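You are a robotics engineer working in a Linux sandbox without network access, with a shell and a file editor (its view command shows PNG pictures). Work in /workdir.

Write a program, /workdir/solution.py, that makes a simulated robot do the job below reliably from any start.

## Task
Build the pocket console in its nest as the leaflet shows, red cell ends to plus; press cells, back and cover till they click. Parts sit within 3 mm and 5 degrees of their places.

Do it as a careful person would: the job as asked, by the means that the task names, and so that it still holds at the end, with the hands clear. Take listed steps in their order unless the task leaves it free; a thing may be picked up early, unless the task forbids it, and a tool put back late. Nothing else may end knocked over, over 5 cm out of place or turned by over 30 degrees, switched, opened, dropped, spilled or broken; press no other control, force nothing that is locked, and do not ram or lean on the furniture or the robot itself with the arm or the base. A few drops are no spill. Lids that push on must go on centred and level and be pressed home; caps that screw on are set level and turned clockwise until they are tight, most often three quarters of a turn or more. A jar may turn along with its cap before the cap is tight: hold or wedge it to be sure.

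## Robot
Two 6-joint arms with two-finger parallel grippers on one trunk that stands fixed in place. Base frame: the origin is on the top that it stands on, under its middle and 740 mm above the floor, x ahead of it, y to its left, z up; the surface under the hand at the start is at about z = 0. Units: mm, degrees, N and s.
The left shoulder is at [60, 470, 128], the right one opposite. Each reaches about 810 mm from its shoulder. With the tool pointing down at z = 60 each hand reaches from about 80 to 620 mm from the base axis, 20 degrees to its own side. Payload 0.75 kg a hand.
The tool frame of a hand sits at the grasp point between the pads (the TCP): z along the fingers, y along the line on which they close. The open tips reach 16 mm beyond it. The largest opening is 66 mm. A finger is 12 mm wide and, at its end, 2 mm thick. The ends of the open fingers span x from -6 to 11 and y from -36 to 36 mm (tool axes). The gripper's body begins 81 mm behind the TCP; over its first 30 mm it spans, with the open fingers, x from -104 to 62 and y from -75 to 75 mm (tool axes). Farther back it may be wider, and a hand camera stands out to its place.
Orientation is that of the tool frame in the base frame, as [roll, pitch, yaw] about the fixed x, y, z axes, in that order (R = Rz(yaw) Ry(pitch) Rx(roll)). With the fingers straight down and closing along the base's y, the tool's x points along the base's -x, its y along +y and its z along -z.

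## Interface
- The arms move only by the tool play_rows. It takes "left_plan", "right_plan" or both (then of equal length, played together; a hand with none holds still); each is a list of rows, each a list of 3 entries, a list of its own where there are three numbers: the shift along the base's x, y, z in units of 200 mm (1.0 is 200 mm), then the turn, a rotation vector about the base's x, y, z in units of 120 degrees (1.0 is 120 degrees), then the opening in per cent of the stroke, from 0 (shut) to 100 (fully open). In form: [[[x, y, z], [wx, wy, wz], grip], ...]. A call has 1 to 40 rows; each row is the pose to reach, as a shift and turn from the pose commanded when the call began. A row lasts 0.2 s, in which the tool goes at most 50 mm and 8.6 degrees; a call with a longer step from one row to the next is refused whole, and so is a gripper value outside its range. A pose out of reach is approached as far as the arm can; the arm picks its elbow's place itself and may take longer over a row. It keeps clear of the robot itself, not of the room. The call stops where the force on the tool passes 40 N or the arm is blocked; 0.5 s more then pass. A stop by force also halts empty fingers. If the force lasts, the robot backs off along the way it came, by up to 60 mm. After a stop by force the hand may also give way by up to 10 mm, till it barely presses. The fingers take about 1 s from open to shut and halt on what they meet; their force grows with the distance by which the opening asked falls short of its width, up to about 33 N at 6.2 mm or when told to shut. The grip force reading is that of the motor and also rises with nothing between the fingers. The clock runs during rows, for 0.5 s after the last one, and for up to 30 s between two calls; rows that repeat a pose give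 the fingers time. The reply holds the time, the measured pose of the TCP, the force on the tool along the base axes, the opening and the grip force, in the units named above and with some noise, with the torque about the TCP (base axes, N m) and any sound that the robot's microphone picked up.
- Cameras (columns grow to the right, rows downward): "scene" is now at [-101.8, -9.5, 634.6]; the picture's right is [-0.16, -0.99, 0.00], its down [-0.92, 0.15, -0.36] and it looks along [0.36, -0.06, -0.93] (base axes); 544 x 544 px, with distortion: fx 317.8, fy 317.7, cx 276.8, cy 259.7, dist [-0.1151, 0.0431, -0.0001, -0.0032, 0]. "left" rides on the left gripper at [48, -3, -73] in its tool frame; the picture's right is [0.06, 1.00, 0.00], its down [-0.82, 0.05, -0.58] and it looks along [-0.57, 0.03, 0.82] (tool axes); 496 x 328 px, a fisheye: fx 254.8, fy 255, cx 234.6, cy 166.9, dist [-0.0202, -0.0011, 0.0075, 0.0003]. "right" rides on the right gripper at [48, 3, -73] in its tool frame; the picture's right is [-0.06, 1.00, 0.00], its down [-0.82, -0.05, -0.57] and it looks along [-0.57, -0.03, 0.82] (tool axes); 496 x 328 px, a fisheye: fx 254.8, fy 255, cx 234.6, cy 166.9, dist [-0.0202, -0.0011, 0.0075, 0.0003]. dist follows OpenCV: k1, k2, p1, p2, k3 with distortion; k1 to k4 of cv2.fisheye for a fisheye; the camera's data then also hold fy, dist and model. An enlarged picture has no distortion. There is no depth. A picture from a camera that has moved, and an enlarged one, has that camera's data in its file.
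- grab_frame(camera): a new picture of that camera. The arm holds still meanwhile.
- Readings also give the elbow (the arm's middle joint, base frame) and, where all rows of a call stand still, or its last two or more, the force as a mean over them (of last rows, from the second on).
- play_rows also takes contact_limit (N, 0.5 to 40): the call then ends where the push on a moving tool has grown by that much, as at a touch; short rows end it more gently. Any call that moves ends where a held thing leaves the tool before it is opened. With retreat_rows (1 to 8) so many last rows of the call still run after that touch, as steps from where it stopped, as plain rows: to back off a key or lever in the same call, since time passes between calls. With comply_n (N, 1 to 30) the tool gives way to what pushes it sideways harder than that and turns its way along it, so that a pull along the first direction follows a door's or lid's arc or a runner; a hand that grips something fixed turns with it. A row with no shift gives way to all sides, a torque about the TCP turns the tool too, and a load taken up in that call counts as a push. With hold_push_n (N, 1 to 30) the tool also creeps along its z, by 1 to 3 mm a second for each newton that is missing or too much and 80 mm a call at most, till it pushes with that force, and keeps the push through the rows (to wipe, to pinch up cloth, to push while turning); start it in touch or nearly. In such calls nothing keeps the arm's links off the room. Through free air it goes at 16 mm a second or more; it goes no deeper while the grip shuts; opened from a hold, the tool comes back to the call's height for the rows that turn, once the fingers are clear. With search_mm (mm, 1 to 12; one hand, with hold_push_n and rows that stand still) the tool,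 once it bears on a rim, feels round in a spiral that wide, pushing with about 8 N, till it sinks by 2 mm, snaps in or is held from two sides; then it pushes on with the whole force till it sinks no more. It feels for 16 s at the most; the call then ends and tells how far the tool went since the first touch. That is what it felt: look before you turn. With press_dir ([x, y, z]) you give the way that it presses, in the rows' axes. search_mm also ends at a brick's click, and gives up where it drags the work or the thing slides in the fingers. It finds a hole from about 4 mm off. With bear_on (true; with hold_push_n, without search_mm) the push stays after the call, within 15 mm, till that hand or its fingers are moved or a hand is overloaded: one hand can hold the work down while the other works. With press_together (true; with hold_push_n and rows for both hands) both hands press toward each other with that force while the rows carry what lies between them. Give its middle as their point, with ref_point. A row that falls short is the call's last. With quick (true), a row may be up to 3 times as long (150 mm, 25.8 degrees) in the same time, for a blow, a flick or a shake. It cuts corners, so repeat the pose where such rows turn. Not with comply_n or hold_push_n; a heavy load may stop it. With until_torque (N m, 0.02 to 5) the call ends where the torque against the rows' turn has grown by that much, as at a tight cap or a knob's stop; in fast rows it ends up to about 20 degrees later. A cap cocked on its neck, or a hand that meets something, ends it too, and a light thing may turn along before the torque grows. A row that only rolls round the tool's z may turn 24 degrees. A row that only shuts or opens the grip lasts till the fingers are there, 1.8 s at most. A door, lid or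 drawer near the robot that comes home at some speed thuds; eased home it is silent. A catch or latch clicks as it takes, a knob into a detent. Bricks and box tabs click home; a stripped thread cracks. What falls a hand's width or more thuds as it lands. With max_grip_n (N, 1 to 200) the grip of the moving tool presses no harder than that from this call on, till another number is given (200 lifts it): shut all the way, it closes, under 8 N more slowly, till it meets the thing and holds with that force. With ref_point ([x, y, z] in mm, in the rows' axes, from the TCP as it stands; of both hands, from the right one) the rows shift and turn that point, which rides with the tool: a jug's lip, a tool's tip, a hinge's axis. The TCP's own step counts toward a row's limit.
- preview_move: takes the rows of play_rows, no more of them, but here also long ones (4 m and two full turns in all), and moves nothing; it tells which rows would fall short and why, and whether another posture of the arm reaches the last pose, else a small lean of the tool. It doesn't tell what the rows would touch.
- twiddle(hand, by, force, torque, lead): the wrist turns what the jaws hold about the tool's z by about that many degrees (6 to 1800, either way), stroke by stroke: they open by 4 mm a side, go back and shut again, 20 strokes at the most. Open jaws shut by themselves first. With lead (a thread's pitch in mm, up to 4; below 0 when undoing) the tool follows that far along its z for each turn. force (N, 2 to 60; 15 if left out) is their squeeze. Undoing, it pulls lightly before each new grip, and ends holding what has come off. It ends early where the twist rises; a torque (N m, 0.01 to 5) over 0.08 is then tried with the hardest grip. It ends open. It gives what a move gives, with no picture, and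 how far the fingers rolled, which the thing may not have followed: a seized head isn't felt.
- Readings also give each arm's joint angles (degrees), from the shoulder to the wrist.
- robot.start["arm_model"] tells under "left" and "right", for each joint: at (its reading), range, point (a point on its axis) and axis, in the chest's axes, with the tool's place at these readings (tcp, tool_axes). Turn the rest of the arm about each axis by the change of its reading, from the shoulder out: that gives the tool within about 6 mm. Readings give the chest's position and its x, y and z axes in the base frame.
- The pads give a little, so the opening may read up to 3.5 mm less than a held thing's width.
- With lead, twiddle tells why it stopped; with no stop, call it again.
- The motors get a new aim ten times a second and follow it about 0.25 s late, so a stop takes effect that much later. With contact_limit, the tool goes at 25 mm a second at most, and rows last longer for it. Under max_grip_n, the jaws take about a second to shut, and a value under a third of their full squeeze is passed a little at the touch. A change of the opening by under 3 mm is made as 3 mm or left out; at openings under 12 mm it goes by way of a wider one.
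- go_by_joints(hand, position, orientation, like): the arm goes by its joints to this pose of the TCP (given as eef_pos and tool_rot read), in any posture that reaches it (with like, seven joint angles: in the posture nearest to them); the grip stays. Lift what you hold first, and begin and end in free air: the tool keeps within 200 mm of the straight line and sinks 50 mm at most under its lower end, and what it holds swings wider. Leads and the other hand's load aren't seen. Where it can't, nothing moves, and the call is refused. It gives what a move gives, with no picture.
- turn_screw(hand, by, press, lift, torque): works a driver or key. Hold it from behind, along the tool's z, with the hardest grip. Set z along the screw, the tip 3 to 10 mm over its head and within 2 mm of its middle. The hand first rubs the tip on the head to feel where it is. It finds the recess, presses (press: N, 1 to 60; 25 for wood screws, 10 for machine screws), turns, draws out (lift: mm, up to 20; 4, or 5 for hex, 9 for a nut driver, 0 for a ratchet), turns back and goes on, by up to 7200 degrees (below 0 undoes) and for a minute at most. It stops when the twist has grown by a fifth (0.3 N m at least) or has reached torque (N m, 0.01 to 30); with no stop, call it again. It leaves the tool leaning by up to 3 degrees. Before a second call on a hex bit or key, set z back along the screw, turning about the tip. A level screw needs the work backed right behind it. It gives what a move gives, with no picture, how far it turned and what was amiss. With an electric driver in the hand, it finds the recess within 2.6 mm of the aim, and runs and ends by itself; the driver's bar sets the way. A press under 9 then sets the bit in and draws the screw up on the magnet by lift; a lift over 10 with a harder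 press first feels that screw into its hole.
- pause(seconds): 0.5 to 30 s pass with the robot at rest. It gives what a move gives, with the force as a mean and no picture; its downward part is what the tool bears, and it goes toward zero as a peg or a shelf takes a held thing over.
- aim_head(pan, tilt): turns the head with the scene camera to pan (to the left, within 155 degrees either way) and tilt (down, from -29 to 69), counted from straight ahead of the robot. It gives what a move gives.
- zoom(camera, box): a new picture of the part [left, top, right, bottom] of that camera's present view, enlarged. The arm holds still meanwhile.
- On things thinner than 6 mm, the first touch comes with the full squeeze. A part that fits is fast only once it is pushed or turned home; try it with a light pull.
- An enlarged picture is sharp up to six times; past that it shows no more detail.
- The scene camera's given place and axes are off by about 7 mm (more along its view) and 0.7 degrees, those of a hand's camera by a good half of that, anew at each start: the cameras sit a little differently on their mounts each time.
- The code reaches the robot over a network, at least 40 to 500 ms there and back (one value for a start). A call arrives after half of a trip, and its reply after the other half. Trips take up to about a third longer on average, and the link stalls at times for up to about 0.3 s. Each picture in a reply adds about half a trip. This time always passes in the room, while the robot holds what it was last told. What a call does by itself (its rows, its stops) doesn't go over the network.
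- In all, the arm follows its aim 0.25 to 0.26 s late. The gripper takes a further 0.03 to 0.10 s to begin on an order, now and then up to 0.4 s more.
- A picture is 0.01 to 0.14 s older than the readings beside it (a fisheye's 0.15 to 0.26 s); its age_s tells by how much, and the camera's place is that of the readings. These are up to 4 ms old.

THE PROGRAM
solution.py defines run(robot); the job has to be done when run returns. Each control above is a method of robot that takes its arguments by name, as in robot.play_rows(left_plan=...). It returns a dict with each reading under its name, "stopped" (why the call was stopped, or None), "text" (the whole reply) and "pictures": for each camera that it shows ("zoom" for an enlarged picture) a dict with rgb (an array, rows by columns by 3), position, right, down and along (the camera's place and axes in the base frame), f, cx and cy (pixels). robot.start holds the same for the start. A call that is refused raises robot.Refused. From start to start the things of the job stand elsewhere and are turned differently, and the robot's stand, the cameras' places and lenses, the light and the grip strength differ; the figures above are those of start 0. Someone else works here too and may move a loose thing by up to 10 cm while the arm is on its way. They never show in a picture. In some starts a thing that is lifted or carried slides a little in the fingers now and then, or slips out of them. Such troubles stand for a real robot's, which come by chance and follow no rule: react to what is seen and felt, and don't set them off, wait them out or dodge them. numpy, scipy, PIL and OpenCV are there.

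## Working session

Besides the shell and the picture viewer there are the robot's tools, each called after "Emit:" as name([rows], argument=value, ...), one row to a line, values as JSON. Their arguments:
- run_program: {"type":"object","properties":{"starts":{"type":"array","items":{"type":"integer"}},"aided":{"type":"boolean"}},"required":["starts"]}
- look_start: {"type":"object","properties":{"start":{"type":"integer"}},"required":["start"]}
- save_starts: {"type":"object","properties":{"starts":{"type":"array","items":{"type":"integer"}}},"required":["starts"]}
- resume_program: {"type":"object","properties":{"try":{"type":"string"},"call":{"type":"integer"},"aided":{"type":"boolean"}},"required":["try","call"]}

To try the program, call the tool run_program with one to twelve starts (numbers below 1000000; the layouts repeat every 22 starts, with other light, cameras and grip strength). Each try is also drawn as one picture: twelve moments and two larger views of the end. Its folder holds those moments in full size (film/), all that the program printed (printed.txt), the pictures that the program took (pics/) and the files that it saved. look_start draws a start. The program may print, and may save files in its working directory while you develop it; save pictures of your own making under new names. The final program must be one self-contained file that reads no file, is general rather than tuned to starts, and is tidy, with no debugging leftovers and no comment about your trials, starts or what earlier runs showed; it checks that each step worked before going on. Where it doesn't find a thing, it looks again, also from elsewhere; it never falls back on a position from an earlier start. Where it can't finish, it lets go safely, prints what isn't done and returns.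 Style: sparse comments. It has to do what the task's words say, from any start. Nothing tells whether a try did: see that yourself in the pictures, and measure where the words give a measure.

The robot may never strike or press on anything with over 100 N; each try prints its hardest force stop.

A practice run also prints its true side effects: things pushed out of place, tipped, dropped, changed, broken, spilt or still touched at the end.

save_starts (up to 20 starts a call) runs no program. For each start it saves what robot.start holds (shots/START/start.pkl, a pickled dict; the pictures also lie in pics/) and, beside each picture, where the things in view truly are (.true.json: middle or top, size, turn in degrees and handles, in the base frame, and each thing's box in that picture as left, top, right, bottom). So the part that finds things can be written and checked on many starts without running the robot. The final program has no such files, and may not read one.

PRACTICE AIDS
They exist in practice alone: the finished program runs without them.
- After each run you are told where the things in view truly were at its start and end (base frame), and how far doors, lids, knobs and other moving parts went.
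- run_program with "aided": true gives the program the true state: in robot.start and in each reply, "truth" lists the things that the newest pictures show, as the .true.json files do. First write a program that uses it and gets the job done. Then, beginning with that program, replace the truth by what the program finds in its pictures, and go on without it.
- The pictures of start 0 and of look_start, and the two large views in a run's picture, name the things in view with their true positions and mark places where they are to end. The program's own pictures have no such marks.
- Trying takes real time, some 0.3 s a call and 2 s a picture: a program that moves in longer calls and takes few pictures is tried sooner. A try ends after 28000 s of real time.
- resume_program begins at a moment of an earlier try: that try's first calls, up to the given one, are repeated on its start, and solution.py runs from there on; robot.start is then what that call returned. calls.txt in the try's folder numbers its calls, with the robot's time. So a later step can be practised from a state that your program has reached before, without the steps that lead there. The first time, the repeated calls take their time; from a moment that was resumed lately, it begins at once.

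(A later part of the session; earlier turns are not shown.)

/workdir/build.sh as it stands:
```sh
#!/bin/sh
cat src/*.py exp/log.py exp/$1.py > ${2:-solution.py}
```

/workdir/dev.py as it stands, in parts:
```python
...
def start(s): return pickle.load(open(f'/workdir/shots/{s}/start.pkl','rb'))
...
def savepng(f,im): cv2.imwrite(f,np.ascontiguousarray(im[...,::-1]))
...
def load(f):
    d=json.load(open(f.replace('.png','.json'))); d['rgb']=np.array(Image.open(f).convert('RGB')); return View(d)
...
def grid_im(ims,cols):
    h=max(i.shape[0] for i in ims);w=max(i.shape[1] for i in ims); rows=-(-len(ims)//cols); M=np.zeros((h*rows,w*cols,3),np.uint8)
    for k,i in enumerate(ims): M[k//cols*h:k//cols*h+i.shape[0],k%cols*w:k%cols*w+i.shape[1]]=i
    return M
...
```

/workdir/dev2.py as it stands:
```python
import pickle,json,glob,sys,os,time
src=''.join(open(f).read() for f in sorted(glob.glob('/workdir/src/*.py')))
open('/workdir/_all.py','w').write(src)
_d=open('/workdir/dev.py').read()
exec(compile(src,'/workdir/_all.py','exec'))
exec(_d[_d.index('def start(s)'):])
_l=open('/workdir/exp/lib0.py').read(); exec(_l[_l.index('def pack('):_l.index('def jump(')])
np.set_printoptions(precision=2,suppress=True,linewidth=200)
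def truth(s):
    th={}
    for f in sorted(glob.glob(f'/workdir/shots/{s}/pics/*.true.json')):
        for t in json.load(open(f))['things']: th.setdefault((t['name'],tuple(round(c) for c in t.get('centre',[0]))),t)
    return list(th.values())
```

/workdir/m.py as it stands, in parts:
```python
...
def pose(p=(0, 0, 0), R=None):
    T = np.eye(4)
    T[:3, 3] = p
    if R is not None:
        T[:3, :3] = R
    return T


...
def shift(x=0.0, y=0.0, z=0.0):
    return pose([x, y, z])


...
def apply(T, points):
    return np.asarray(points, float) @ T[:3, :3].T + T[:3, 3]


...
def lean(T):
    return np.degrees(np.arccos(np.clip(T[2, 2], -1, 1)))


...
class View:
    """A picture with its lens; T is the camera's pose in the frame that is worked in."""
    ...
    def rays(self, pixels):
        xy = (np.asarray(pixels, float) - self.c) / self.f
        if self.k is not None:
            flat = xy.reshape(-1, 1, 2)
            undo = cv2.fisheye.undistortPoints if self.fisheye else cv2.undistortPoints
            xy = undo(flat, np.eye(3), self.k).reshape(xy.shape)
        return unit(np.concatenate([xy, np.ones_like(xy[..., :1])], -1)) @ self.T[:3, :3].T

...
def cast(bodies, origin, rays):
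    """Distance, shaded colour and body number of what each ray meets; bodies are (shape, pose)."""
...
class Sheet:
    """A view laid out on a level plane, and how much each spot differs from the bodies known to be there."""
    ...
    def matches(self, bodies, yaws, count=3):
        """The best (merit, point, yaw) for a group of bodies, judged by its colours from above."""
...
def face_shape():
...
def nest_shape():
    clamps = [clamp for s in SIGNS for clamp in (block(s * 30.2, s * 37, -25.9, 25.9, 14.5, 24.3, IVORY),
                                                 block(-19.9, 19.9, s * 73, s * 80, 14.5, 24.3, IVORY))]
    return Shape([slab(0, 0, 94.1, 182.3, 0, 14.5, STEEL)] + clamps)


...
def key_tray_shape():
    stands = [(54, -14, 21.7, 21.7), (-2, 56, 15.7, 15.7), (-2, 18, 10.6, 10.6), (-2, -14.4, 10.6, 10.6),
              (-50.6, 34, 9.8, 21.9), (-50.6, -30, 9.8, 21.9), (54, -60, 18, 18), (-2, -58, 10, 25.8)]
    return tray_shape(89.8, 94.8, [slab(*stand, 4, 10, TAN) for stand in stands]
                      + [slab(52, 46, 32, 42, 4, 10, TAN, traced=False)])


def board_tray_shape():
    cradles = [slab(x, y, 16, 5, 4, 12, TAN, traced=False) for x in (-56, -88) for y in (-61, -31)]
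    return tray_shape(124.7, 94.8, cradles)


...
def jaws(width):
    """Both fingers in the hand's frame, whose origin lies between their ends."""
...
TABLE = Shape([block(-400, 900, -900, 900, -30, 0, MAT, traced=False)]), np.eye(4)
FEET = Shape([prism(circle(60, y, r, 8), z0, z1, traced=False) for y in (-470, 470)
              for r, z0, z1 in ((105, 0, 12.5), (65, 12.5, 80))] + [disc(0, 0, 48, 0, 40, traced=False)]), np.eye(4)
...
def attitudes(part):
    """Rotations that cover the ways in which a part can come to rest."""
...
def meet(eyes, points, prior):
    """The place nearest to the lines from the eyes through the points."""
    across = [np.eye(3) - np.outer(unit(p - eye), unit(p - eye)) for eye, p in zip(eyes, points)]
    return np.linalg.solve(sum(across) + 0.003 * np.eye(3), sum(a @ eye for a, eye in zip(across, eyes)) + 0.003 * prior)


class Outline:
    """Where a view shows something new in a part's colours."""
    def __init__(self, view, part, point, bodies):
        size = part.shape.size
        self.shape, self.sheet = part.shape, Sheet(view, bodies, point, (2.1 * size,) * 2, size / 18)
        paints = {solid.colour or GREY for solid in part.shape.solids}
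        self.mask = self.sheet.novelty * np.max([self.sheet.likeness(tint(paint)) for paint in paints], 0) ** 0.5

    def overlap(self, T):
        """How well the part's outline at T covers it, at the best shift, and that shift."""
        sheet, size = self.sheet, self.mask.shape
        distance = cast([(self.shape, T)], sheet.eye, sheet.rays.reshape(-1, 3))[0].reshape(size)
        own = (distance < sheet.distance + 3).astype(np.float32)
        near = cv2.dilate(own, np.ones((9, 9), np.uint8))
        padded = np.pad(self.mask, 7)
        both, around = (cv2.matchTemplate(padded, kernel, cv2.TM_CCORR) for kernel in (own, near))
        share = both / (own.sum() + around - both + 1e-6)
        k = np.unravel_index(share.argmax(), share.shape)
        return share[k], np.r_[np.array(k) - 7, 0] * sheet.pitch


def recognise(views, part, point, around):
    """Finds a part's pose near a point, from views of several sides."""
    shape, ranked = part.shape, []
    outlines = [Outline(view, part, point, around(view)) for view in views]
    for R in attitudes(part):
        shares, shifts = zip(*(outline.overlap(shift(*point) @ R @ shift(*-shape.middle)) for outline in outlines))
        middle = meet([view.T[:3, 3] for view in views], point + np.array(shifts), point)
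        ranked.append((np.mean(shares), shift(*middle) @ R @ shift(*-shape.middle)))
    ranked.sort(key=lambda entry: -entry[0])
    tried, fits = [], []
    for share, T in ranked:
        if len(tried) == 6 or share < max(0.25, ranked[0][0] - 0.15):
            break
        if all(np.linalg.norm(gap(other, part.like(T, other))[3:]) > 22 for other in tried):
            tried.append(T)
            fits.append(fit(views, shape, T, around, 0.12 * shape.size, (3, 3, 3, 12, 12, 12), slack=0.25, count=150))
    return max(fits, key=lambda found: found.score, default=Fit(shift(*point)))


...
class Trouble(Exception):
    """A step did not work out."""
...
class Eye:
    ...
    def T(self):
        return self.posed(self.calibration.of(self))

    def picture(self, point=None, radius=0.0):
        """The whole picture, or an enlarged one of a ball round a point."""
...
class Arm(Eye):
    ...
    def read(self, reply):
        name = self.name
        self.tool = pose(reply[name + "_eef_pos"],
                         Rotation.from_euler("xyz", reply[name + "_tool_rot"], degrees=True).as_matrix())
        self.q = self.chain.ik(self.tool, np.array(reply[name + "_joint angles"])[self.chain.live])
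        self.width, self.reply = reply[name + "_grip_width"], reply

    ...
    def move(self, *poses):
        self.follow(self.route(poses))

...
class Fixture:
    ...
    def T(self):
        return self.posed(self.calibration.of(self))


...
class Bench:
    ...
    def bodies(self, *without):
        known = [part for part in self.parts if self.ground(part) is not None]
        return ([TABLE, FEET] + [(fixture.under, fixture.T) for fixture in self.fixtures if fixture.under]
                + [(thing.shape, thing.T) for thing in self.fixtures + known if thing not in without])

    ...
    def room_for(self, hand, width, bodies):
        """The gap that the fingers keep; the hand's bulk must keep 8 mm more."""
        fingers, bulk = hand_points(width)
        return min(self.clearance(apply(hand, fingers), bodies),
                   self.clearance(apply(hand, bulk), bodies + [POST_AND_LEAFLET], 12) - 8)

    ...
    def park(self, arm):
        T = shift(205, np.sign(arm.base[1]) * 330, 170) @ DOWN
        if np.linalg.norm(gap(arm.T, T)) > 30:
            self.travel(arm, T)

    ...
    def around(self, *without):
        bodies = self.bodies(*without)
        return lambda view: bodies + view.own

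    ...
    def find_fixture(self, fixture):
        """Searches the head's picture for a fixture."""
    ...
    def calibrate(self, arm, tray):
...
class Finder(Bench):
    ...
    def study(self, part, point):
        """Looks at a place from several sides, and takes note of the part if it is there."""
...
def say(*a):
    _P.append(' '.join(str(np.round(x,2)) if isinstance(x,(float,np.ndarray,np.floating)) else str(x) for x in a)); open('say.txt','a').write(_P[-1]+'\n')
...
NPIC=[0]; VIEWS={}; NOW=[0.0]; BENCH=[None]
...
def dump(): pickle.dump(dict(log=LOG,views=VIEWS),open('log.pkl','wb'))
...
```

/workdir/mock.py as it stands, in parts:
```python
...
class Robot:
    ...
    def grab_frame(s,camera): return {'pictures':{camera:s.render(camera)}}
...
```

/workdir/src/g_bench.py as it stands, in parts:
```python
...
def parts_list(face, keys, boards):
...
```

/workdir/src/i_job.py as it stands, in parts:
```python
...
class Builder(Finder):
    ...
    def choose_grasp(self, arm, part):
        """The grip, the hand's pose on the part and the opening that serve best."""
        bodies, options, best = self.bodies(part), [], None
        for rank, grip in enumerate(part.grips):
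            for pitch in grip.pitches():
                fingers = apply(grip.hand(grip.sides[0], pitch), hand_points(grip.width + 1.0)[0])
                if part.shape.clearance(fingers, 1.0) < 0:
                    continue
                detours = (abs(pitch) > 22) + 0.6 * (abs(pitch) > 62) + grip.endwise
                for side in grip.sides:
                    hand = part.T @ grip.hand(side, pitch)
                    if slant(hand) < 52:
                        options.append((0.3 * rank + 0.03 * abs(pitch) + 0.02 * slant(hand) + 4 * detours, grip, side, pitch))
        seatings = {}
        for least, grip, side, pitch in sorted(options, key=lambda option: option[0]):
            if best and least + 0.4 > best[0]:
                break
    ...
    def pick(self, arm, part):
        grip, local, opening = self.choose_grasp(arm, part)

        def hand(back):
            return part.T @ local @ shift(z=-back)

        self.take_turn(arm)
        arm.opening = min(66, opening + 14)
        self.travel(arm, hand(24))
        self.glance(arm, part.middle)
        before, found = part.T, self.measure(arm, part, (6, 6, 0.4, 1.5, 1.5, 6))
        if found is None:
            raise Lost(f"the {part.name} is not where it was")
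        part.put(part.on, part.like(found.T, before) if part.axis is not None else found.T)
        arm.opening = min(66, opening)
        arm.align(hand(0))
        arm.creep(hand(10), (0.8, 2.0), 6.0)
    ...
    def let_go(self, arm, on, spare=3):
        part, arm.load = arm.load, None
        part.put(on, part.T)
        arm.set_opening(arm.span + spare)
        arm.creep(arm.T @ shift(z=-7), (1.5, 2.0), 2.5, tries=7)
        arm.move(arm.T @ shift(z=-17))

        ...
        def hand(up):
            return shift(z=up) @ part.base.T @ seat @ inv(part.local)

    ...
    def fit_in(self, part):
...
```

```bash
cd /workdir && mkdir -p snap/c3 && cp -r src snap/c3/ && python - <<'E'
import re
p='src/i_job.py'; s=open(p).read()
s=s.replace("detours = (abs(pitch) > 22) + 0.6 * (abs(pitch) > 62) + grip.endwise","detours = (abs(pitch) > 22) + 0.6 * (abs(pitch) > 62) + 0.6 * (abs(pitch) > 92) + grip.endwise")
s=s.replace("""        arm.opening = min(66, opening + 14)
""","""        arm.opening = min(66, opening + 14 * (self.room_for(hand(24), opening + 14, self.bodies(part)) > 2))
""")
open(p,'w').write(s)
E
cat > exp/e11.py <<'E'
NAMES={'orange key':'round orange keycap','teal key':'round teal keycap','cross key':'cross keycap','speaker':'small speaker'}
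def run(robot):
    try:
        b=Builder(robot)
        for f in (b.face,b.keys,b.boards): b.find_fixture(f)
        b.park(b.left); b.park(b.right)
        tr={}
        if 'MOCK' in globals():
            for p in MOCK.parts: tr[NAMES.get(p.name)]=dict(centre=apply(MOCK.pose[p],p.shape.middle),tilt=lean(MOCK.pose[p]))
        else:
            for t in robot.start['truth']+robot.grab_frame(camera='scene').get('truth',[]): tr[t['name']]=t
        b.head.picture(b.keys.T[:3,3]+[0,0,10],160); say('HEAD',NPIC[0])
        b.calibrate(b.right,b.keys)
        arm=b.right
        for p in b.parts:
            if p.on is None:
                t=tr[NAMES[p.name]]; n0=NPIC[0]
                try: ok=b.study(p,np.array(t['centre'],float))
                except Trouble as e: ok=False
                say('STUDY',p.name,n0,NPIC[0],ok,np.array(t['centre']),t['tilt'],*((p.middle,lean(p.T)) if ok else ()))
        for p in b.parts[:NPARTS]:
            if p.on is None: continue
            try: b.fit_in(p)
            except Trouble as e:
                say('FAILED',p.name,e)
                if arm.load: b.let_go(arm,p.tray); p.on=None
                arm.move(shift(z=30)@arm.T)
        b.park(b.right)
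    except Exception: say(traceback.format_exc()[-900:])
    finally: dump()
NPARTS=9
_loc=Finder.locate
def _locate(self,part):
    if not self.study(part,part.middle): raise Trouble('not found again')
Builder.locate=_locate
E
./build.sh e11 m.py && (timeout 560 python mock.py 17 m.py | tail -20; grep -v " obs " mockrun/17/say.txt | cut -c1-170 | grep -E "STUDY|FAILED|fit_in|sits|Error|study" )
```

```text
  mock: t=158 overlap -0.8 at [153.  15.  26.] None
  mock: t=181 overlap -3.4 at [ 192. -219.   12.] speaker
  mock: t=182 overlap -3.4 at [ 192. -219.   12.] speaker
  mock: t=182 overlap -3.3 at [ 192. -219.   12.] speaker
  mock: t=215 overlap -0.8 at [ 163. -264.   12.] teal key
  mock: t=216 overlap -1.1 at [ 162. -264.   12.] teal key
  mock: t=217 overlap -1.3 at [ 162. -264.   12.] teal key
  mock: t=217 overlap -1.4 at [ 162. -264.   12.] teal key
  mock: t=218 overlap -0.9 at [ 159. -269.    9.] None
  mock: t=262 overlap -0.7 at [ 187. -163.    5.] None
  mock: t=283 overlap -0.7 at [ 111. -212.   11.] orange key
  mock: t=284 overlap -0.9 at [ 111. -213.   11.] orange key
  mock: t=284 overlap -1.0 at [ 111. -213.   11.] orange key
  mock: t=413 overlap -1.0 at [197.  21.  25.] left shoulder key
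  mock: t=413 overlap -0.8 at [197.  21.  25.] left shoulder key
  mock: t=470 overlap -0.9 at [197. -83.  26.] right shoulder key
  mock: t=566 overlap -0.7 at [167. -81.  27.] round pad
  mock: t=567 overlap -0.9 at [167. -82.  27.] round pad
sim 579 real 74
cross key [-0.1 -0.5 -0.2  0.   0.  -0. ]; left shoulder key [-0.2 -0.6 -0.3  0.   0.   0.1]; right shoulder key [-0.3 -0.7 -0.2  0.   0.  -0. ]; oval pad [ 0.   0.  -5.8 -0.   0.  -0.1]; round pad [-0.2 -0.8 -0.1 -0.   0.   0.2];   27+18 #20 study speaker [  65.  -349.    12.6] [4] -> True
STUDY speaker 14 20 True [  65.  -349.    12.6] 24.0 [  65.31 -348.9    12.93] 26.93
  45+20 #26 study teal key [ 112. -186.   10.] [4] -> True
STUDY teal key 20 26 True [ 112. -186.   10.] 71.0 [ 113.23 -186.07   10.14] 70.92
  65+19 #32 study orange key [ 188. -159.    6.] [3] -> True
STUDY orange key 26 32 True [ 188. -159.    6.] 71.0 [ 189.33 -159.49    6.07] 70.92
  83+17 #38 study cross key [  69.  -187.     9.5] [3] -> True
STUDY cross key 32 38 True [  69.  -187.     9.5] 0.0 [  70.14 -187.01    9.56] 0.19
 163+0  #46  sits right speaker [0] -> False
 100+63 #46 fit_in speaker [48] -> None
 163+19 #48 fit_in screen [15] -> !! the screen was not gripped
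FAILED screen the screen was not gripped
 224+21 #58  study teal key [ 163.64 -265.88    9.49] [4] -> False
 184+61 #58 fit_in teal key [32] -> !! not found again
FAILED teal key not found again
 290+19 #68  study orange key [ 111.16 -210.92    9.92] [4] -> False
 246+63 #68 fit_in orange key [36] -> !! not found again
FAILED orange key not found again
 364+0  #76  sits right cross key [0] -> True
 311+53 #76 fit_in cross key [43] -> None
 421+0  #84  sits right left shoulder key [0] -> True
 364+57 #84 fit_in left shoulder key [47] -> None
 479+0  #92  sits right right shoulder key [0] -> True
 421+58 #92 fit_in right shoulder key [47] -> None
 531+0  #100 sits right oval pad [0] -> False
 479+52 #100fit_in oval pad [41] -> None
 575+0  #108 sits right round pad [0] -> True
 531+44 #108fit_in round pad [34] -> None
```

```bash
cd /workdir && cat >> dev2.py <<'E'
class Fx: pass
NAMES={'orange key':'round orange keycap','teal key':'round teal keycap','cross key':'cross keycap','speaker':'small speaker'}
PARTS={p.name:p for p in parts_list(Fx(),Fx(),Fx())}
SHAPES={'face':face_shape(),'key tray':key_tray_shape(),'board tray':board_tray_shape(),**{n:p.shape for n,p in PARTS.items()}}
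NEST=nest_shape()
def runlog(d):
    d=d if os.path.isdir(d) else '/workdir/runs/'+d
    return pickle.load(open(d+'/log.pkl','rb'))
def getview(L,n):
    d=L['views'][n]; v=View.__new__(View); v.__dict__.update(d); v.rgb=cv2.imdecode(d['jpg'],1)[...,::-1].copy()
    v.own=[] if d['eye']=='scene' else [(jaws(round(2*d['width'])/2),d['hand'])]
    return v
def world(v,*without):
    W=getattr(v,'world',{}); return [TABLE,FEET]+([(NEST,W['face'])] if 'face' in W else [])+[(SHAPES[n],T) for n,T in W.items() if n not in without]+v.own
E
cat > t12.py <<'E'
from dev2 import *
L=runlog('mockrun/17'); ims=[]
for l in L['log']:
    if l['kind']=='fit' and l['name'] in('teal key','orange key') and l['views'][0] in range(53,69) and len(l['views'])>1:
        print(l['name'],l['views'],'%.2f'%l['score'],int(l['count']),l['T0'][:3,2],l['T'][:3,2],l['T'][:3,3])
for n in (54,56,58,64,66,68): ims.append(cv2.resize(getview(L,n).rgb,(250,250)))
savepng('v/a.png',grid_im(ims,6))
E
rm -f v/a.png; python t12.py; grep -n "teal\|orange" mockrun/17/say.txt | cut -c1-150 | sed -n 3,30p
```

```text
teal key [54, 56, 58] 0.36 396 [ 0.5   0.   -0.87] [ 0.4   0.09 -0.91] [ 160.4  -267.19   16.54]
teal key [54, 56, 58] 0.42 439 [ 0.13  0.22 -0.97] [ 0.18  0.23 -0.96] [ 162.01 -268.47   17.04]
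teal key [54, 56, 58] 0.32 286 [-0.57 -0.78 -0.26] [-0.51 -0.83 -0.22] [ 165.82 -262.07   12.86]
teal key [54, 56, 58] 0.34 327 [-0.35  0.61 -0.71] [-0.44  0.42 -0.8 ] [ 165.99 -269.08   16.47]
teal key [54, 56, 58] 0.38 360 [ 0.13 -0.22 -0.97] [ 0.12 -0.36 -0.92] [ 162.75 -264.02   16.33]
teal key [54, 56, 58] 0.39 386 [-0.26  0.   -0.97] [-0.34  0.15 -0.93] [ 165.44 -267.43   16.47]
orange key [64, 66, 68] 0.35 415 [ 0.5   0.   -0.87] [ 0.41  0.08 -0.91] [ 108.53 -212.05   16.78]
orange key [64, 66, 68] 0.38 463 [ 0.13  0.22 -0.97] [ 0.2   0.27 -0.94] [ 110.19 -213.42   17.21]
orange key [64, 66, 68] 0.37 427 [ 0.13 -0.22 -0.97] [ 0.17 -0.33 -0.93] [ 110.5  -209.25   16.93]
orange key [64, 66, 68] 0.37 459 [-0.15  0.48 -0.87] [ 0.    0.31 -0.95] [ 111.47 -213.37   17.12]
orange key [64, 66, 68] 0.35 407 [-0.26  0.   -0.97] [-0.39 -0.05 -0.92] [ 113.78 -210.96   16.76]
orange key [64, 66, 68] 0.26 332 [-0.66  0.56 -0.5 ] [-0.61  0.63 -0.49] [ 115.16 -215.03   14.26]
22:  65+19 #32 study orange key [ 188. -159.    6.] [3] -> True
23:STUDY orange key 26 32 True [ 188. -159.    6.] 71.0 [ 189.33 -159.49    6.07] 70.92
60: 184+0  #48   choose_grasp right teal key [0] -> (grip12.6/9.4 <1.2 0.3 8.7 l120> 21)
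62: 186+0  #50   measure right teal key [0] -> Fit(0.87,145)
66: 184+20 #50  pick right teal key [17] -> None
67: 205+0  #51  measure right teal key [0] -> Fit(0.98,177)
69: 205+0  #51   resting right teal key [0] -> <164.9 -266.9 5.0 l16>
79: 224+21 #58  study teal key [ 163.64 -265.88    9.49] [4] -> False
80: 184+61 #58 fit_in teal key [32] -> !! not found again
81:FAILED teal key not found again
82: 246+0  #58   choose_grasp right orange key [0] -> (grip12.6/8.1 <1.4 0.4 7.2 l120> 17)
84: 252+0  #60   measure right orange key [0] -> Fit(0.91,241)
88: 246+25 #60  pick right orange key [18] -> None
89: 271+0  #61  measure right orange key [0] -> Fit(0.91,284)
91: 271+0  #61   resting right orange key [0] -> <110.1 -209.5 5.3 l21>
101: 290+19 #68  study orange key [ 111.16 -210.92    9.92] [4] -> False
102: 246+63 #68 fit_in orange key [36] -> !! not found again
103:FAILED orange key not found again
```

View /workdir/v/a.png

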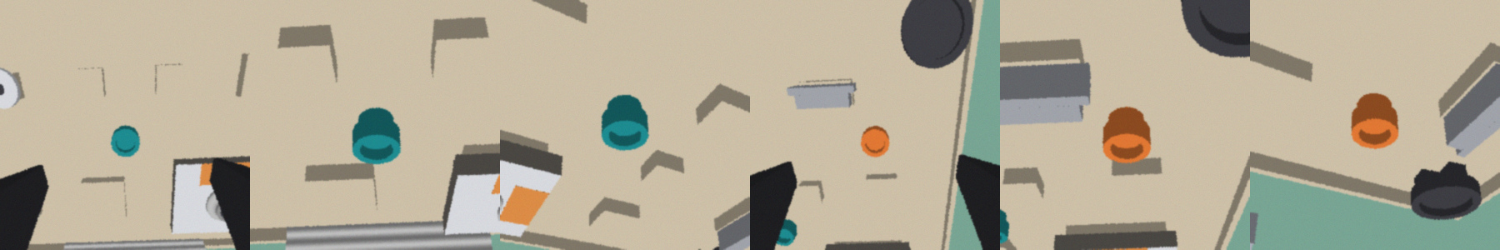

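```bash
cd /workdir && cat > t12.py <<'E'
from dev2 import *
L=runlog('mockrun/17'); ims=[]; p=PARTS['orange key']
V=[getview(L,n) for n in (64,66,68)]; point=np.array([111.2,-210.9,10.5])
O=[Outline(v,p,point,world(v,'orange key')) for v in V]
for o in O: ims.append(cv2.resize(np.dstack([o.mask*255]*3).astype(np.uint8),(200,200)))
r=[]
for R in attitudes(p):
    sh,sf=zip(*(o.overlap(shift(*point)@R@shift(*-p.shape.middle)) for o in O)); r.append((np.mean(sh),lean(R),sh))
r.sort(key=lambda e:-e[0])
for e in r[:4]+[e for e in r if e[1]<1]: print(e[0],e[1],np.array(e[2]))
T=shift(*point)@shift(*-p.shape.middle)
for o in O:
    s=o.sheet; d=cast([(p.shape,T)],s.eye,s.rays.reshape(-1,3))[0].reshape(o.mask.shape); ims.append(cv2.resize(np.dstack([(d<s.distance+3)*255]*3).astype(np.uint8),(200,200)))
savepng('v/a.png',grid_im(ims,6))
E
rm -f v/a.png; python t12.py
```

```text
0.92336273 0.0 [0.92 0.92 0.92]
0.9014079 14.999999999999996 [0.91 0.91 0.88]
0.894116 14.999999999999996 [0.9  0.88 0.91]
0.89369273 14.999999999999996 [0.9  0.88 0.91]
0.92336273 0.0 [0.92 0.92 0.92]
```

View /workdir/v/a.png

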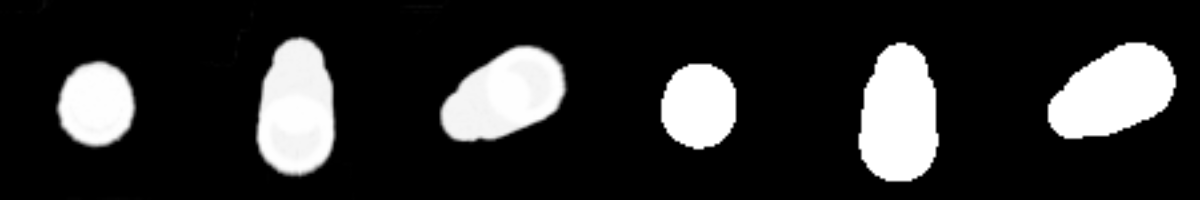

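```bash
cd /workdir && cat > t12.py <<'E'
from dev2 import *
L=runlog('mockrun/17'); ims=[]; p=PARTS['orange key']; size=p.shape.size; print(size)
V=[getview(L,n) for n in (64,66,68)]; point=np.array([111.2,-210.9,9.9]); pts=[]
for k,v in enumerate(V):
    sheet=Sheet(v,world(v,'orange key'),point,(2*size+(8 if k else 24),)*2,size/14)
    f=sheet.matches([(p.shape,shift(*-p.shape.middle))],[0],1); pts.append(f[0][1]); point=meet([w.T[:3,3] for w in V[:k+1]],pts,point); print(f,point)
O=[Outline(v,p,point,world(v,'orange key')) for v in V]
r=[]
for R in attitudes(p):
    sh,sf=zip(*(o.overlap(shift(*point)@R@shift(*-p.shape.middle)) for o in O)); r.append((np.mean(sh),lean(R),sh,sf))
r.sort(key=lambda e:-e[0])
for e in r[:2]+[e for e in r if e[1]<1]: print(e[0],e[1],np.array(e[2]),np.array(e[3]).ravel())
E
python t12.py
```

```text
8.393465081378887
[(np.float32(0.9067124), array([ 112.4, -211.5,    9.9]), 0)] [ 112.28 -211.48   10.27]
[(np.float32(0.77291703), array([ 117.67, -211.48,   10.27]), 0)] [ 110.66 -211.24   15.44]
[(np.float32(0.7994149), array([ 111.86, -212.44,   15.44]), 0)] [ 111.21 -211.32   14.67]
0.8781287 150.0 [0.92 0.89 0.83] [-0.93  0.    0.   -3.26  0.    0.    1.4  -3.26  0.  ]
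0.8576894 150.0 [0.9  0.86 0.81] [-0.93  0.47  0.   -3.26  0.47  0.    1.4  -3.26  0.  ]
0.7582395 0.0 [0.88 0.68 0.71] [-1.87  0.    0.   -3.26  0.    0.    1.87 -3.26  0.  ]
```

```bash
cd /workdir && python - <<'E'
p='src/e_pose.py'; s=open(p).read()
s=s.replace("Sheet(view, bodies, point, (2.1 * size,) * 2, size / 18)","Sheet(view, bodies, point, (2.6 * size,) * 2, size / 18)")
s=s.replace("np.pad(self.mask, 7)","np.pad(self.mask, 18)").replace("np.array(k) - 7","np.array(k) - 18")
open(p,'w').write(s)
E
./build.sh e11 m.py && (timeout 560 python mock.py 17 m.py | tail -12; grep -v " obs " mockrun/17/say.txt | cut -c1-170 | grep -E "STUDY|FAILED|sits|Error" ); ./build.sh e11
```

```text
  mock: t=283 overlap -0.9 at [ 111. -213.   11.] orange key
  mock: t=412 overlap -1.0 at [197.  21.  25.] left shoulder key
  mock: t=412 overlap -0.8 at [197.  21.  25.] left shoulder key
  mock: t=458 overlap -0.7 at [198. -80.  36.] right shoulder key
  mock: t=466 overlap -0.9 at [197. -82.  26.] right shoulder key
  mock: t=467 overlap -0.9 at [197. -82.  26.] right shoulder key
  mock: t=580 overlap -1.0 at [167. -80.  27.] round pad
  mock: t=581 overlap -1.1 at [167. -80.  27.] round pad
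  mock: t=581 overlap -1.0 at [167. -80.  27.] round pad
  mock: t=581 overlap -0.8 at [167. -81.  26.] round pad
sim 593 real 62
cross key [-0.2 -0.4 -0.2  0.  -0.   0.1]; left shoulder key [-0.2 -0.6 -0.3  0.  -0.   0. ]; right shoulder key [-0.3 -0.8 -0.2  0.  -0.  -0. ]; oval pad [-0.1 -0.3 -5.8  0.  -0.   0. ]; round pad [-0.3 -0.7 -0.1  0.   0.   0. ]; STUDY speaker 14 20 True [  65.  -349.    12.6] 24.0 [  65.31 -348.9    12.93] 26.93
STUDY teal key 20 26 True [ 112. -186.   10.] 71.0 [ 113.25 -186.07   10.13] 70.85
STUDY orange key 26 32 True [ 188. -159.    6.] 71.0 [ 189.33 -159.49    6.07] 70.92
STUDY cross key 32 38 True [  69.  -187.     9.5] 0.0 [  70.15 -187.03    9.56] 0.17
 163+0  #46  sits right speaker [0] -> False
FAILED screen the screen was not gripped
FAILED teal key not found again
FAILED orange key not found again
 363+0  #76  sits right cross key [0] -> True
 420+0  #84  sits right left shoulder key [0] -> True
 476+0  #92  sits right right shoulder key [0] -> True
 532+0  #100 sits right oval pad [0] -> False
 590+0  #108 sits right round pad [0] -> True
```

```bash
cd /workdir && cat > t12.py <<'E'
from dev2 import *
L=runlog('mockrun/17')
for l in L['log']:
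    if l['kind']=='fit' and l['name'] in('teal key','orange key') and l['views'][0] in range(53,69) and len(l['views'])>1:
        print(l['name'],l['views'],'%.2f'%l['score'],int(l['count']),l['T0'][:3,2],l['T0'][:3,3],l['T'][:3,2],l['T'][:3,3])
E
python t12.py | head -8; grep -n "study" mockrun/17/say.txt | tail -3
```

```text
teal key [54, 56, 58] 0.34 395 [ 0.5   0.   -0.87] [ 160.06 -266.62   16.8 ] [ 0.41  0.1  -0.91] [ 160.37 -267.22   16.52]
teal key [54, 56, 58] 0.41 312 [-0.3   0.92 -0.26] [ 165.18 -272.46   12.12] [-0.43  0.9  -0.1 ] [ 166.06 -272.24   11.06]
teal key [54, 56, 58] 0.41 433 [ 0.13  0.22 -0.97] [ 162.38 -268.32   18.19] [ 0.17  0.26 -0.95] [ 162.2  -268.59   17.07]
teal key [54, 56, 58] 0.32 339 [-0.57 -0.78 -0.26] [ 166.72 -261.8    12.49] [-0.54 -0.83 -0.15] [ 166.13 -262.03   12.61]
teal key [54, 56, 58] 0.38 366 [ 0.13 -0.22 -0.97] [ 162.58 -265.29   17.67] [ 0.18 -0.33 -0.92] [ 162.51 -264.21   16.42]
teal key [54, 56, 58] 0.28 274 [-0.35  0.61 -0.71] [ 165.8  -270.6    15.36] [-0.59  0.67 -0.44] [ 166.91 -270.16   13.59]
orange key [64, 66, 68] 0.35 430 [ 0.5   0.   -0.87] [ 108.4  -211.49   16.82] [ 0.4   0.1  -0.91] [ 108.7  -212.15   16.73]
orange key [64, 66, 68] 0.30 462 [ 0.  0. -1.] [ 111.6  -211.48   17.92] [-0.03 -0.   -1.  ] [ 111.78 -211.45   17.57]
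27:  83+17 #38 study cross key [  69.  -187.     9.5] [3] -> True
79: 222+21 #58  study teal key [ 163.66 -265.82    9.48] [4] -> False
101: 290+19 #68  study orange key [ 111.21 -210.89    9.93] [4] -> False
```

```bash
cd /workdir && cat > t12.py <<'E'
from dev2 import *
L=runlog('mockrun/17'); ims=[]; p=PARTS['orange key']; size=p.shape.size; print(size)
V=[getview(L,n) for n in (64,66,68)]; point=np.array([111.2,-211.3,14.7]); pts=[]
O=[Outline(v,p,point,world(v,'orange key')) for v in V]
r=[]
for R in attitudes(p):
    sh,sf=zip(*(o.overlap(shift(*point)@R@shift(*-p.shape.middle)) for o in O)); r.append((np.mean(sh),lean(R),sh,sf))
r.sort(key=lambda e:-e[0])
for e in r[:2]+[e for e in r if e[1]<1]: print(e[0],e[1],np.array(e[2]),np.array(e[3]).ravel())
for o in O: ims.append(cv2.resize(np.dstack([o.mask*255]*3).astype(np.uint8),(200,200)))
T=shift(*point)@shift(*-p.shape.middle)
for o in O:
    s=o.sheet; d=cast([(p.shape,T)],s.eye,s.rays.reshape(-1,3))[0].reshape(o.mask.shape); ims.append(cv2.resize(np.dstack([(d<s.distance+3)*255]*3).astype(np.uint8),(200,200)))
savepng('v/a.png',grid_im(ims,6))
E
rm -f v/a.png; python t12.py
```

```text
8.393465081378887
0.8795419 150.0 [0.92 0.88 0.83] [-0.93  0.    0.   -3.26  0.    0.    1.4  -3.26  0.  ]
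0.8614711 135.0 [0.88 0.88 0.82] [-1.4   0.    0.   -4.2   0.    0.    1.4  -3.26  0.  ]
0.8300166 0.0 [0.88 0.8  0.81] [-1.4   0.    0.   -6.99  0.47  0.    3.26 -6.06  0.  ]
```

View /workdir/v/a.png

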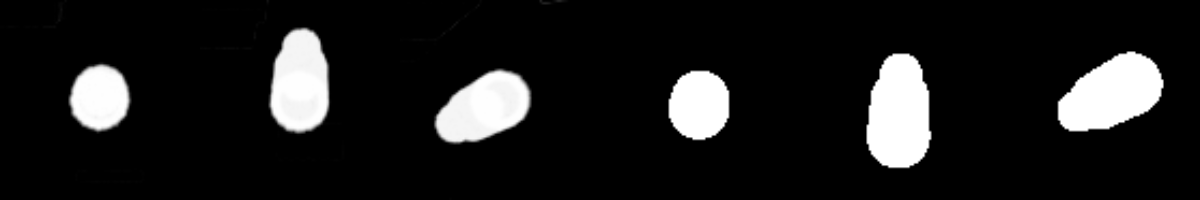

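```bash
cd /workdir && python - <<'E'
p='src/e_pose.py'; s=open(p).read()
old=s[s.index("    shape, ranked = part.shape, []"):s.index("    tried, fits = [], []")]
new='''    shape = part.shape
    for stride in (5, 5, 1):
        outlines, ranked = [Outline(view, part, point, around(view)) for view in views], []
        for R in attitudes(part)[::stride]:
            shares, shifts = zip(*(outline.overlap(shift(*point) @ R @ shift(*-shape.middle)) for outline in outlines))
            middle = meet([view.T[:3, 3] for view in views], point + np.array(shifts), point)
            ranked.append((np.mean(shares), shift(*middle) @ R @ shift(*-shape.middle)))
        ranked.sort(key=lambda entry: -entry[0])
        point = apply(ranked[0][1], shape.middle)
'''
s=s.replace(old,new)
open(p,'w').write(s)
E
./build.sh e11 m.py && (timeout 560 python mock.py 17 m.py | tail -2; grep -v " obs " mockrun/17/say.txt | cut -c1-170 | grep -E "FAILED|sits|Error" ); ./build.sh e11
```

```text
sim 736 real 79
speaker [ 0.3 -0.5 -0.3  0.   0.   0. ]; screen [-0.2 -0.5 -0.4 -0.   0.  -0. ]; teal key [-0.1 -0.3 -0.1  0.   0.   0. ]; orange key [-0.  -0.4 -0.2  0.   0.   0. ]; cross key [-0.2 -0.6 -0.2  0.  -0.   0.2]; left shoulder key [-0.2 -0.6 -0.1  0.   0.   0.2]; right shoulder key [-0.3 -0.7 -0.3  0.   0.   0.1]; oval pad [-0.2 -0.5 -0.5 -0.   0.   0. ]; round pad [-0.3 -0.3 -0.  -0.   0.  -0.1];  157+0  #46  sits right speaker [0] -> True
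 209+0  #54  sits right screen [0] -> True
 334+0  #72  sits right teal key [0] -> True
 451+0  #90  sits right orange key [0] -> True
 506+0  #98  sits right cross key [0] -> True
 562+0  #106 sits right left shoulder key [0] -> True
 621+0  #114 sits right right shoulder key [0] -> True
 677+0  #122 sits right oval pad [0] -> True
 733+0  #130 sits right round pad [0] -> True
```

Emit:
run_program(starts=[0,2,7,17], aided=true)

```text
start 0: the program ran to its end; ended at 583 s after 388 calls; force stops 0; side effects: none; picture: runs/016_start0/film.png
truly, at the start (base frame, mm): screen module middle [192.0, -219.0, 14.0], turned -90.0 degrees; small speaker middle [95.0, -337.0, 8.0], turned 138.0 degrees; cross keycap middle [139.0, -371.0, 8.0], turned -45.0 degrees; round orange keycap middle [59.0, -238.0, 10.0], turned 62.0 degrees; round teal keycap middle [86.0, -182.0, 10.0], turned -112.0 degrees; shoulder keycap middle [90.0, -231.0, 15.0], turned -90.0 degrees; shoulder keycap middle [90.0, -295.0, 15.0], turned -90.0 degrees; round contact pad middle [194.0, -325.0, 13.0], turned -90.0 degrees; oval contact pad middle [138.0, -323.0, 13.0], turned -90.0 degrees; console main board middle [145.0, 195.0, 20.0], turned -94.0 degrees; small cell middle [84.0, 153.0, 14.0], turned -94.0 degrees; small cell middle [52.0, 155.0, 14.0], turned -94.0 degrees; console back middle [219.0, 190.0, 12.0], turned -94.0 degrees; battery cover middle [75.0, 246.0, 15.0], turned -94.0 degrees; pocket console leaflet middle [428.0, 59.0, 133.0], turned -94.0 degrees; console face middle [170.0, -30.0, 29.0], turned -90.0 degrees
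truly, at the end (base frame, mm): screen module middle [164.0, -29.0, 30.0], turned -87.0 degrees; small speaker middle [95.0, -337.0, 8.0], turned 138.0 degrees; cross keycap middle [139.0, -371.0, 8.0], turned -45.0 degrees; round orange keycap middle [162.0, 28.0, 29.0], turned 89.0 degrees; round teal keycap middle [86.0, -182.0, 10.0], turned -112.0 degrees; shoulder keycap middle [90.0, -231.0, 15.0], turned -90.0 degrees; shoulder keycap middle [90.0, -295.0, 15.0], turned -90.0 degrees; round contact pad middle [167.0, -80.0, 28.0], turned 0.0 degrees; oval contact pad middle [174.0, 19.0, 34.0], turned 118.0 degrees; console main board middle [145.0, 195.0, 20.0], turned -94.0 degrees; small cell middle [84.0, 153.0, 14.0], turned -94.0 degrees; small cell middle [52.0, 155.0, 14.0], turned -94.0 degrees; console back middle [219.0, 190.0, 12.0], turned -94.0 degrees; battery cover middle [75.0, 246.0, 15.0], turned -94.0 degrees; key tray middle [140.0, -265.0, 15.0], turned -90.0 degrees; board tray middle [143.0, 195.0, 15.0], turned -94.0 degrees

start 2: the program ran to its end; ended at 425 s after 382 calls; force stops 0; side effects: none; picture: runs/016_start2/film.png
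truly, at the start (base frame, mm): screen module middle [192.0, -219.0, 14.0], turned -90.0 degrees; small speaker middle [44.0, -255.0, 9.0], turned -2.0 degrees; cross keycap middle [139.0, -193.0, 13.0], turned -163.0 degrees; round orange keycap middle [59.0, -189.0, 10.0], turned 93.0 degrees; round teal keycap middle [103.0, -349.0, 10.0], turned 98.0 degrees; shoulder keycap middle [90.0, -231.0, 15.0], turned -90.0 degrees; shoulder keycap middle [90.0, -295.0, 15.0], turned -90.0 degrees; round contact pad middle [194.0, -325.0, 13.0], turned -90.0 degrees; oval contact pad middle [138.0, -323.0, 13.0], turned -90.0 degrees; console main board middle [160.0, 186.0, 20.0], turned -92.0 degrees; small cell middle [100.0, 142.0, 14.0], turned -92.0 degrees; small cell middle [68.0, 143.0, 14.0], turned -92.0 degrees; console back middle [234.0, 183.0, 12.0], turned -92.0 degrees; battery cover middle [88.0, 234.0, 15.0], turned -92.0 degrees; pocket console leaflet middle [430.0, -2.0, 133.0], turned -82.0 degrees; console face middle [170.0, -30.0, 29.0], turned -90.0 degrees
truly, at the end (base frame, mm): screen module middle [170.0, -30.0, 26.0], turned -90.0 degrees; small speaker middle [44.0, -255.0, 9.0], turned -2.0 degrees; cross keycap middle [139.0, -194.0, 13.0], turned -177.0 degrees; round orange keycap middle [171.0, 27.0, 23.0], turned 74.0 degrees; round teal keycap middle [103.0, -349.0, 10.0], turned 98.0 degrees; shoulder keycap middle [90.0, -231.0, 15.0], turned -90.0 degrees; shoulder keycap middle [90.0, -295.0, 15.0], turned -90.0 degrees; round contact pad middle [169.0, -79.0, 25.0], turned 0.0 degrees; oval contact pad middle [174.0, 21.0, 29.0], turned -57.0 degrees; console main board middle [160.0, 186.0, 20.0], turned -92.0 degrees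; small cell middle [100.0, 142.0, 14.0], turned -92.0 degrees; small cell middle [68.0, 143.0, 14.0], turned -92.0 degrees; console back middle [234.0, 183.0, 12.0], turned -92.0 degrees; battery cover middle [88.0, 234.0, 15.0], turned -92.0 degrees; key tray middle [140.0, -265.0, 15.0], turned -90.0 degrees; yellow cloth middle [290.0, 486.0, 16.0], its own corners [[265.0, 555.0, 1.0], [214.0, 472.0, 1.0], [344.0, 367.0, 1.0], [384.0, 545.0, 1.0]], 34% lying open

start 7: the program ran to its end; ended at 473 s after 383 calls; force stops 0; side effects: none; picture: runs/016_start7/film.png
truly, at the start (base frame, mm): screen module middle [192.0, -219.0, 14.0], turned -90.0 degrees; small speaker middle [111.0, -178.0, 12.0], turned 36.0 degrees; cross keycap middle [57.0, -213.0, 14.0], turned 53.0 degrees; round orange keycap middle [239.0, -187.0, 6.0], turned -69.0 degrees; round teal keycap middle [65.0, -290.0, 10.0], turned -79.0 degrees; shoulder keycap middle [90.0, -231.0, 15.0], turned -90.0 degrees; shoulder keycap middle [90.0, -295.0, 15.0], turned -90.0 degrees; round contact pad middle [194.0, -325.0, 13.0], turned -90.0 degrees; oval contact pad middle [138.0, -323.0, 13.0], turned -90.0 degrees; console main board middle [151.0, 212.0, 20.0], turned -107.0 degrees; small cell middle [82.0, 185.0, 14.0], turned -107.0 degrees; small cell middle [52.0, 195.0, 14.0], turned -107.0 degrees; console back middle [227.0, 172.0, 12.0], turned 78.0 degrees; battery cover middle [94.0, 278.0, 15.0], turned -107.0 degrees; pocket console leaflet middle [426.0, -77.0, 133.0], turned -92.0 degrees; console face middle [170.0, -30.0, 29.0], turned -90.0 degrees
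truly, at the end (base frame, mm): screen module middle [170.0, -30.0, 26.0], turned -91.0 degrees; small speaker middle [90.0, -200.0, 8.0], turned 42.0 degrees; cross keycap middle [65.0, -211.0, 10.0], turned 41.0 degrees; round orange keycap middle [172.0, 27.0, 23.0], turned 1.0 degrees; round teal keycap middle [65.0, -290.0, 10.0], turned -79.0 degrees; shoulder keycap middle [90.0, -231.0, 15.0], turned -90.0 degrees; shoulder keycap middle [197.0, -82.0, 32.0], turned -90.0 degrees; round contact pad middle [167.0, -79.0, 25.0], turned -1.0 degrees; oval contact pad middle [175.0, 21.0, 29.0], turned -62.0 degrees; console main board middle [151.0, 212.0, 20.0], turned -107.0 degrees; small cell middle [82.0, 185.0, 14.0], turned -107.0 degrees; small cell middle [52.0, 195.0, 14.0], turned -107.0 degrees; console back middle [227.0, 172.0, 12.0], turned 78.0 degrees; battery cover middle [94.0, 278.0, 15.0], turned -107.0 degrees; key tray middle [140.0, -265.0, 15.0], turned -90.0 degrees; board tray middle [149.0, 213.0, 15.0], turned -107.0 degrees

start 17: the program ran to its end; ended at 794 s after 577 calls; force stops 0; side effects: none; picture: runs/016_start17/film.png
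truly, at the start (base frame, mm): screen module middle [192.0, -219.0, 14.0], turned -90.0 degrees; small speaker middle [65.0, -349.0, 11.0], turned -17.0 degrees; cross keycap middle [69.0, -187.0, 10.0], turned 8.0 degrees; round orange keycap middle [188.0, -159.0, 6.0], turned -12.0 degrees; round teal keycap middle [112.0, -186.0, 10.0], turned -180.0 degrees; shoulder keycap middle [90.0, -231.0, 15.0], turned -90.0 degrees; shoulder keycap middle [90.0, -295.0, 15.0], turned -90.0 degrees; round contact pad middle [194.0, -325.0, 13.0], turned -90.0 degrees; oval contact pad middle [138.0, -323.0, 13.0], turned -90.0 degrees; console main board middle [134.0, 199.0, 20.0], turned -100.0 degrees; small cell middle [69.0, 163.0, 14.0], turned -100.0 degrees; small cell middle [38.0, 168.0, 14.0], turned -100.0 degrees; console back middle [207.0, 186.0, 12.0], turned -100.0 degrees; battery cover middle [69.0, 256.0, 15.0], turned -100.0 degrees; pocket console leaflet middle [429.0, -36.0, 133.0], turned -93.0 degrees; console face middle [170.0, -30.0, 29.0], turned -90.0 degrees
truly, at the end (base frame, mm): screen module middle [170.0, -31.0, 26.0], turned -90.0 degrees; small speaker middle [65.0, -349.0, 11.0], turned -18.0 degrees; cross keycap middle [168.0, -77.0, 28.0], turned 5.0 degrees; round orange keycap middle [171.0, 27.0, 23.0], turned 20.0 degrees; round teal keycap middle [179.0, 11.0, 23.0], turned -116.0 degrees; shoulder keycap middle [89.0, -231.0, 15.0], turned -90.0 degrees; shoulder keycap middle [89.0, -295.0, 15.0], turned -90.0 degrees; round contact pad middle [195.0, -327.0, 13.0], turned -76.0 degrees; oval contact pad middle [177.0, 19.0, 31.0], turned -64.0 degrees; console main board middle [134.0, 199.0, 20.0], turned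 -100.0 degrees; small cell middle [69.0, 163.0, 14.0], turned -100.0 degrees; small cell middle [38.0, 168.0, 14.0], turned -100.0 degrees; console back middle [207.0, 186.0, 12.0], turned -100.0 degrees; battery cover middle [69.0, 256.0, 15.0], turned -100.0 degrees; key tray middle [140.0, -265.0, 15.0], turned -90.0 degrees; board tray middle [132.0, 199.0, 15.0], turned -100.0 degrees
```

```bash
cd /workdir && for s in 0 2 7 17; do echo == $s; grep -E "STUDY|FAILED|sits|Error|EXTRA" runs/016_start$s/say.txt | cut -c1-130; done
```

```text
== 0
STUDY speaker 14 14 False [  95. -337.    8.] 0
STUDY teal key 14 20 False [  86. -182.   10.] 0
STUDY orange key 20 26 True [  59. -238.   10.] 6 [  65.5  -238.31   10.41] 8.27
STUDY cross key 26 26 False [ 139. -371.    8.] 15
 159+0  #34  sits right screen [0] -> True
 265+0  #42  sits right orange key [0] -> False
FAILED left shoulder key the left shoulder key is not where it was
FAILED right shoulder key the right shoulder key is not where it was
FAILED oval pad the oval pad does not go into its seat
 577+0  #66  sits right round pad [0] -> False
== 2
STUDY speaker 14 20 True [  44. -255.    9.] 52 [  51.11 -253.41    9.11] 119.03
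STUDY teal key 20 20 False [ 103. -349.   10.] 0
STUDY orange key 20 26 True [  59. -189.   10.] 6 [  63.59 -186.81   10.25] 7.35
STUDY cross key 26 32 True [ 139. -193.   13.] 22 [ 143.55 -189.93   13.84] 24.12
FAILED speaker the speaker is not where it was
 154+0  #42  sits right screen [0] -> True
 243+0  #50  sits right orange key [0] -> True
     EXTRA {} stopped in row 3 (right hand): the held thing left the tool; the commanded pose is now the measured one
FAILED cross key the right arm was stopped: stopped in row 3 (right hand): the held thing left the tool; the commanded pose is now
FAILED left shoulder key the left shoulder key is not where it was
FAILED right shoulder key the right shoulder key is not where it was
 354+0  #64  sits right oval pad [0] -> False
 420+0  #72  sits right round pad [0] -> False
== 7
STUDY speaker 14 20 False [ 111. -178.   12.] 32
STUDY teal key 20 26 False [  65. -290.   10.] 0
STUDY orange key 26 32 True [ 239. -187.    6.] 0 [ 247.29 -183.98    6.42] 2.71
STUDY cross key 32 38 True [  57. -213.   14.] 42 [  65.53 -210.38   13.96] 42.15
 173+0  #46  sits right screen [0] -> True
FAILED orange key the orange key is not seen in the hand
FAILED cross key the cross key is not seen in the hand
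FAILED left shoulder key the left shoulder key is not where it was
 341+0  #64  sits right right shoulder key [0] -> False
 400+0  #72  sits right oval pad [0] -> False
 468+0  #80  sits right round pad [0] -> True
== 17
STUDY speaker 14 14 False [  65. -349.   11.] 24
STUDY teal key 14 20 True [ 112. -186.   10.] 71 [ 115.17 -185.13   10.31] 72.51
STUDY orange key 20 26 True [ 188. -159.    6.] 71 [ 190.72 -158.58    7.16] 72.09
STUDY cross key 26 32 True [  69. -187.   10.] 0 [  72.23 -186.28   10.  ] 1.54
 172+0  #40  sits right screen [0] -> True
FAILED teal key the teal key is not seen in the hand
 463+0  #73  sits right orange key [0] -> True
 560+0  #81  sits right cross key [0] -> False
FAILED left shoulder key the left shoulder key is not where it was
FAILED right shoulder key the right shoulder key is not where it was
FAILED oval pad the oval pad does not go into its seat
FAILED round pad the round pad is not seen in the hand
```

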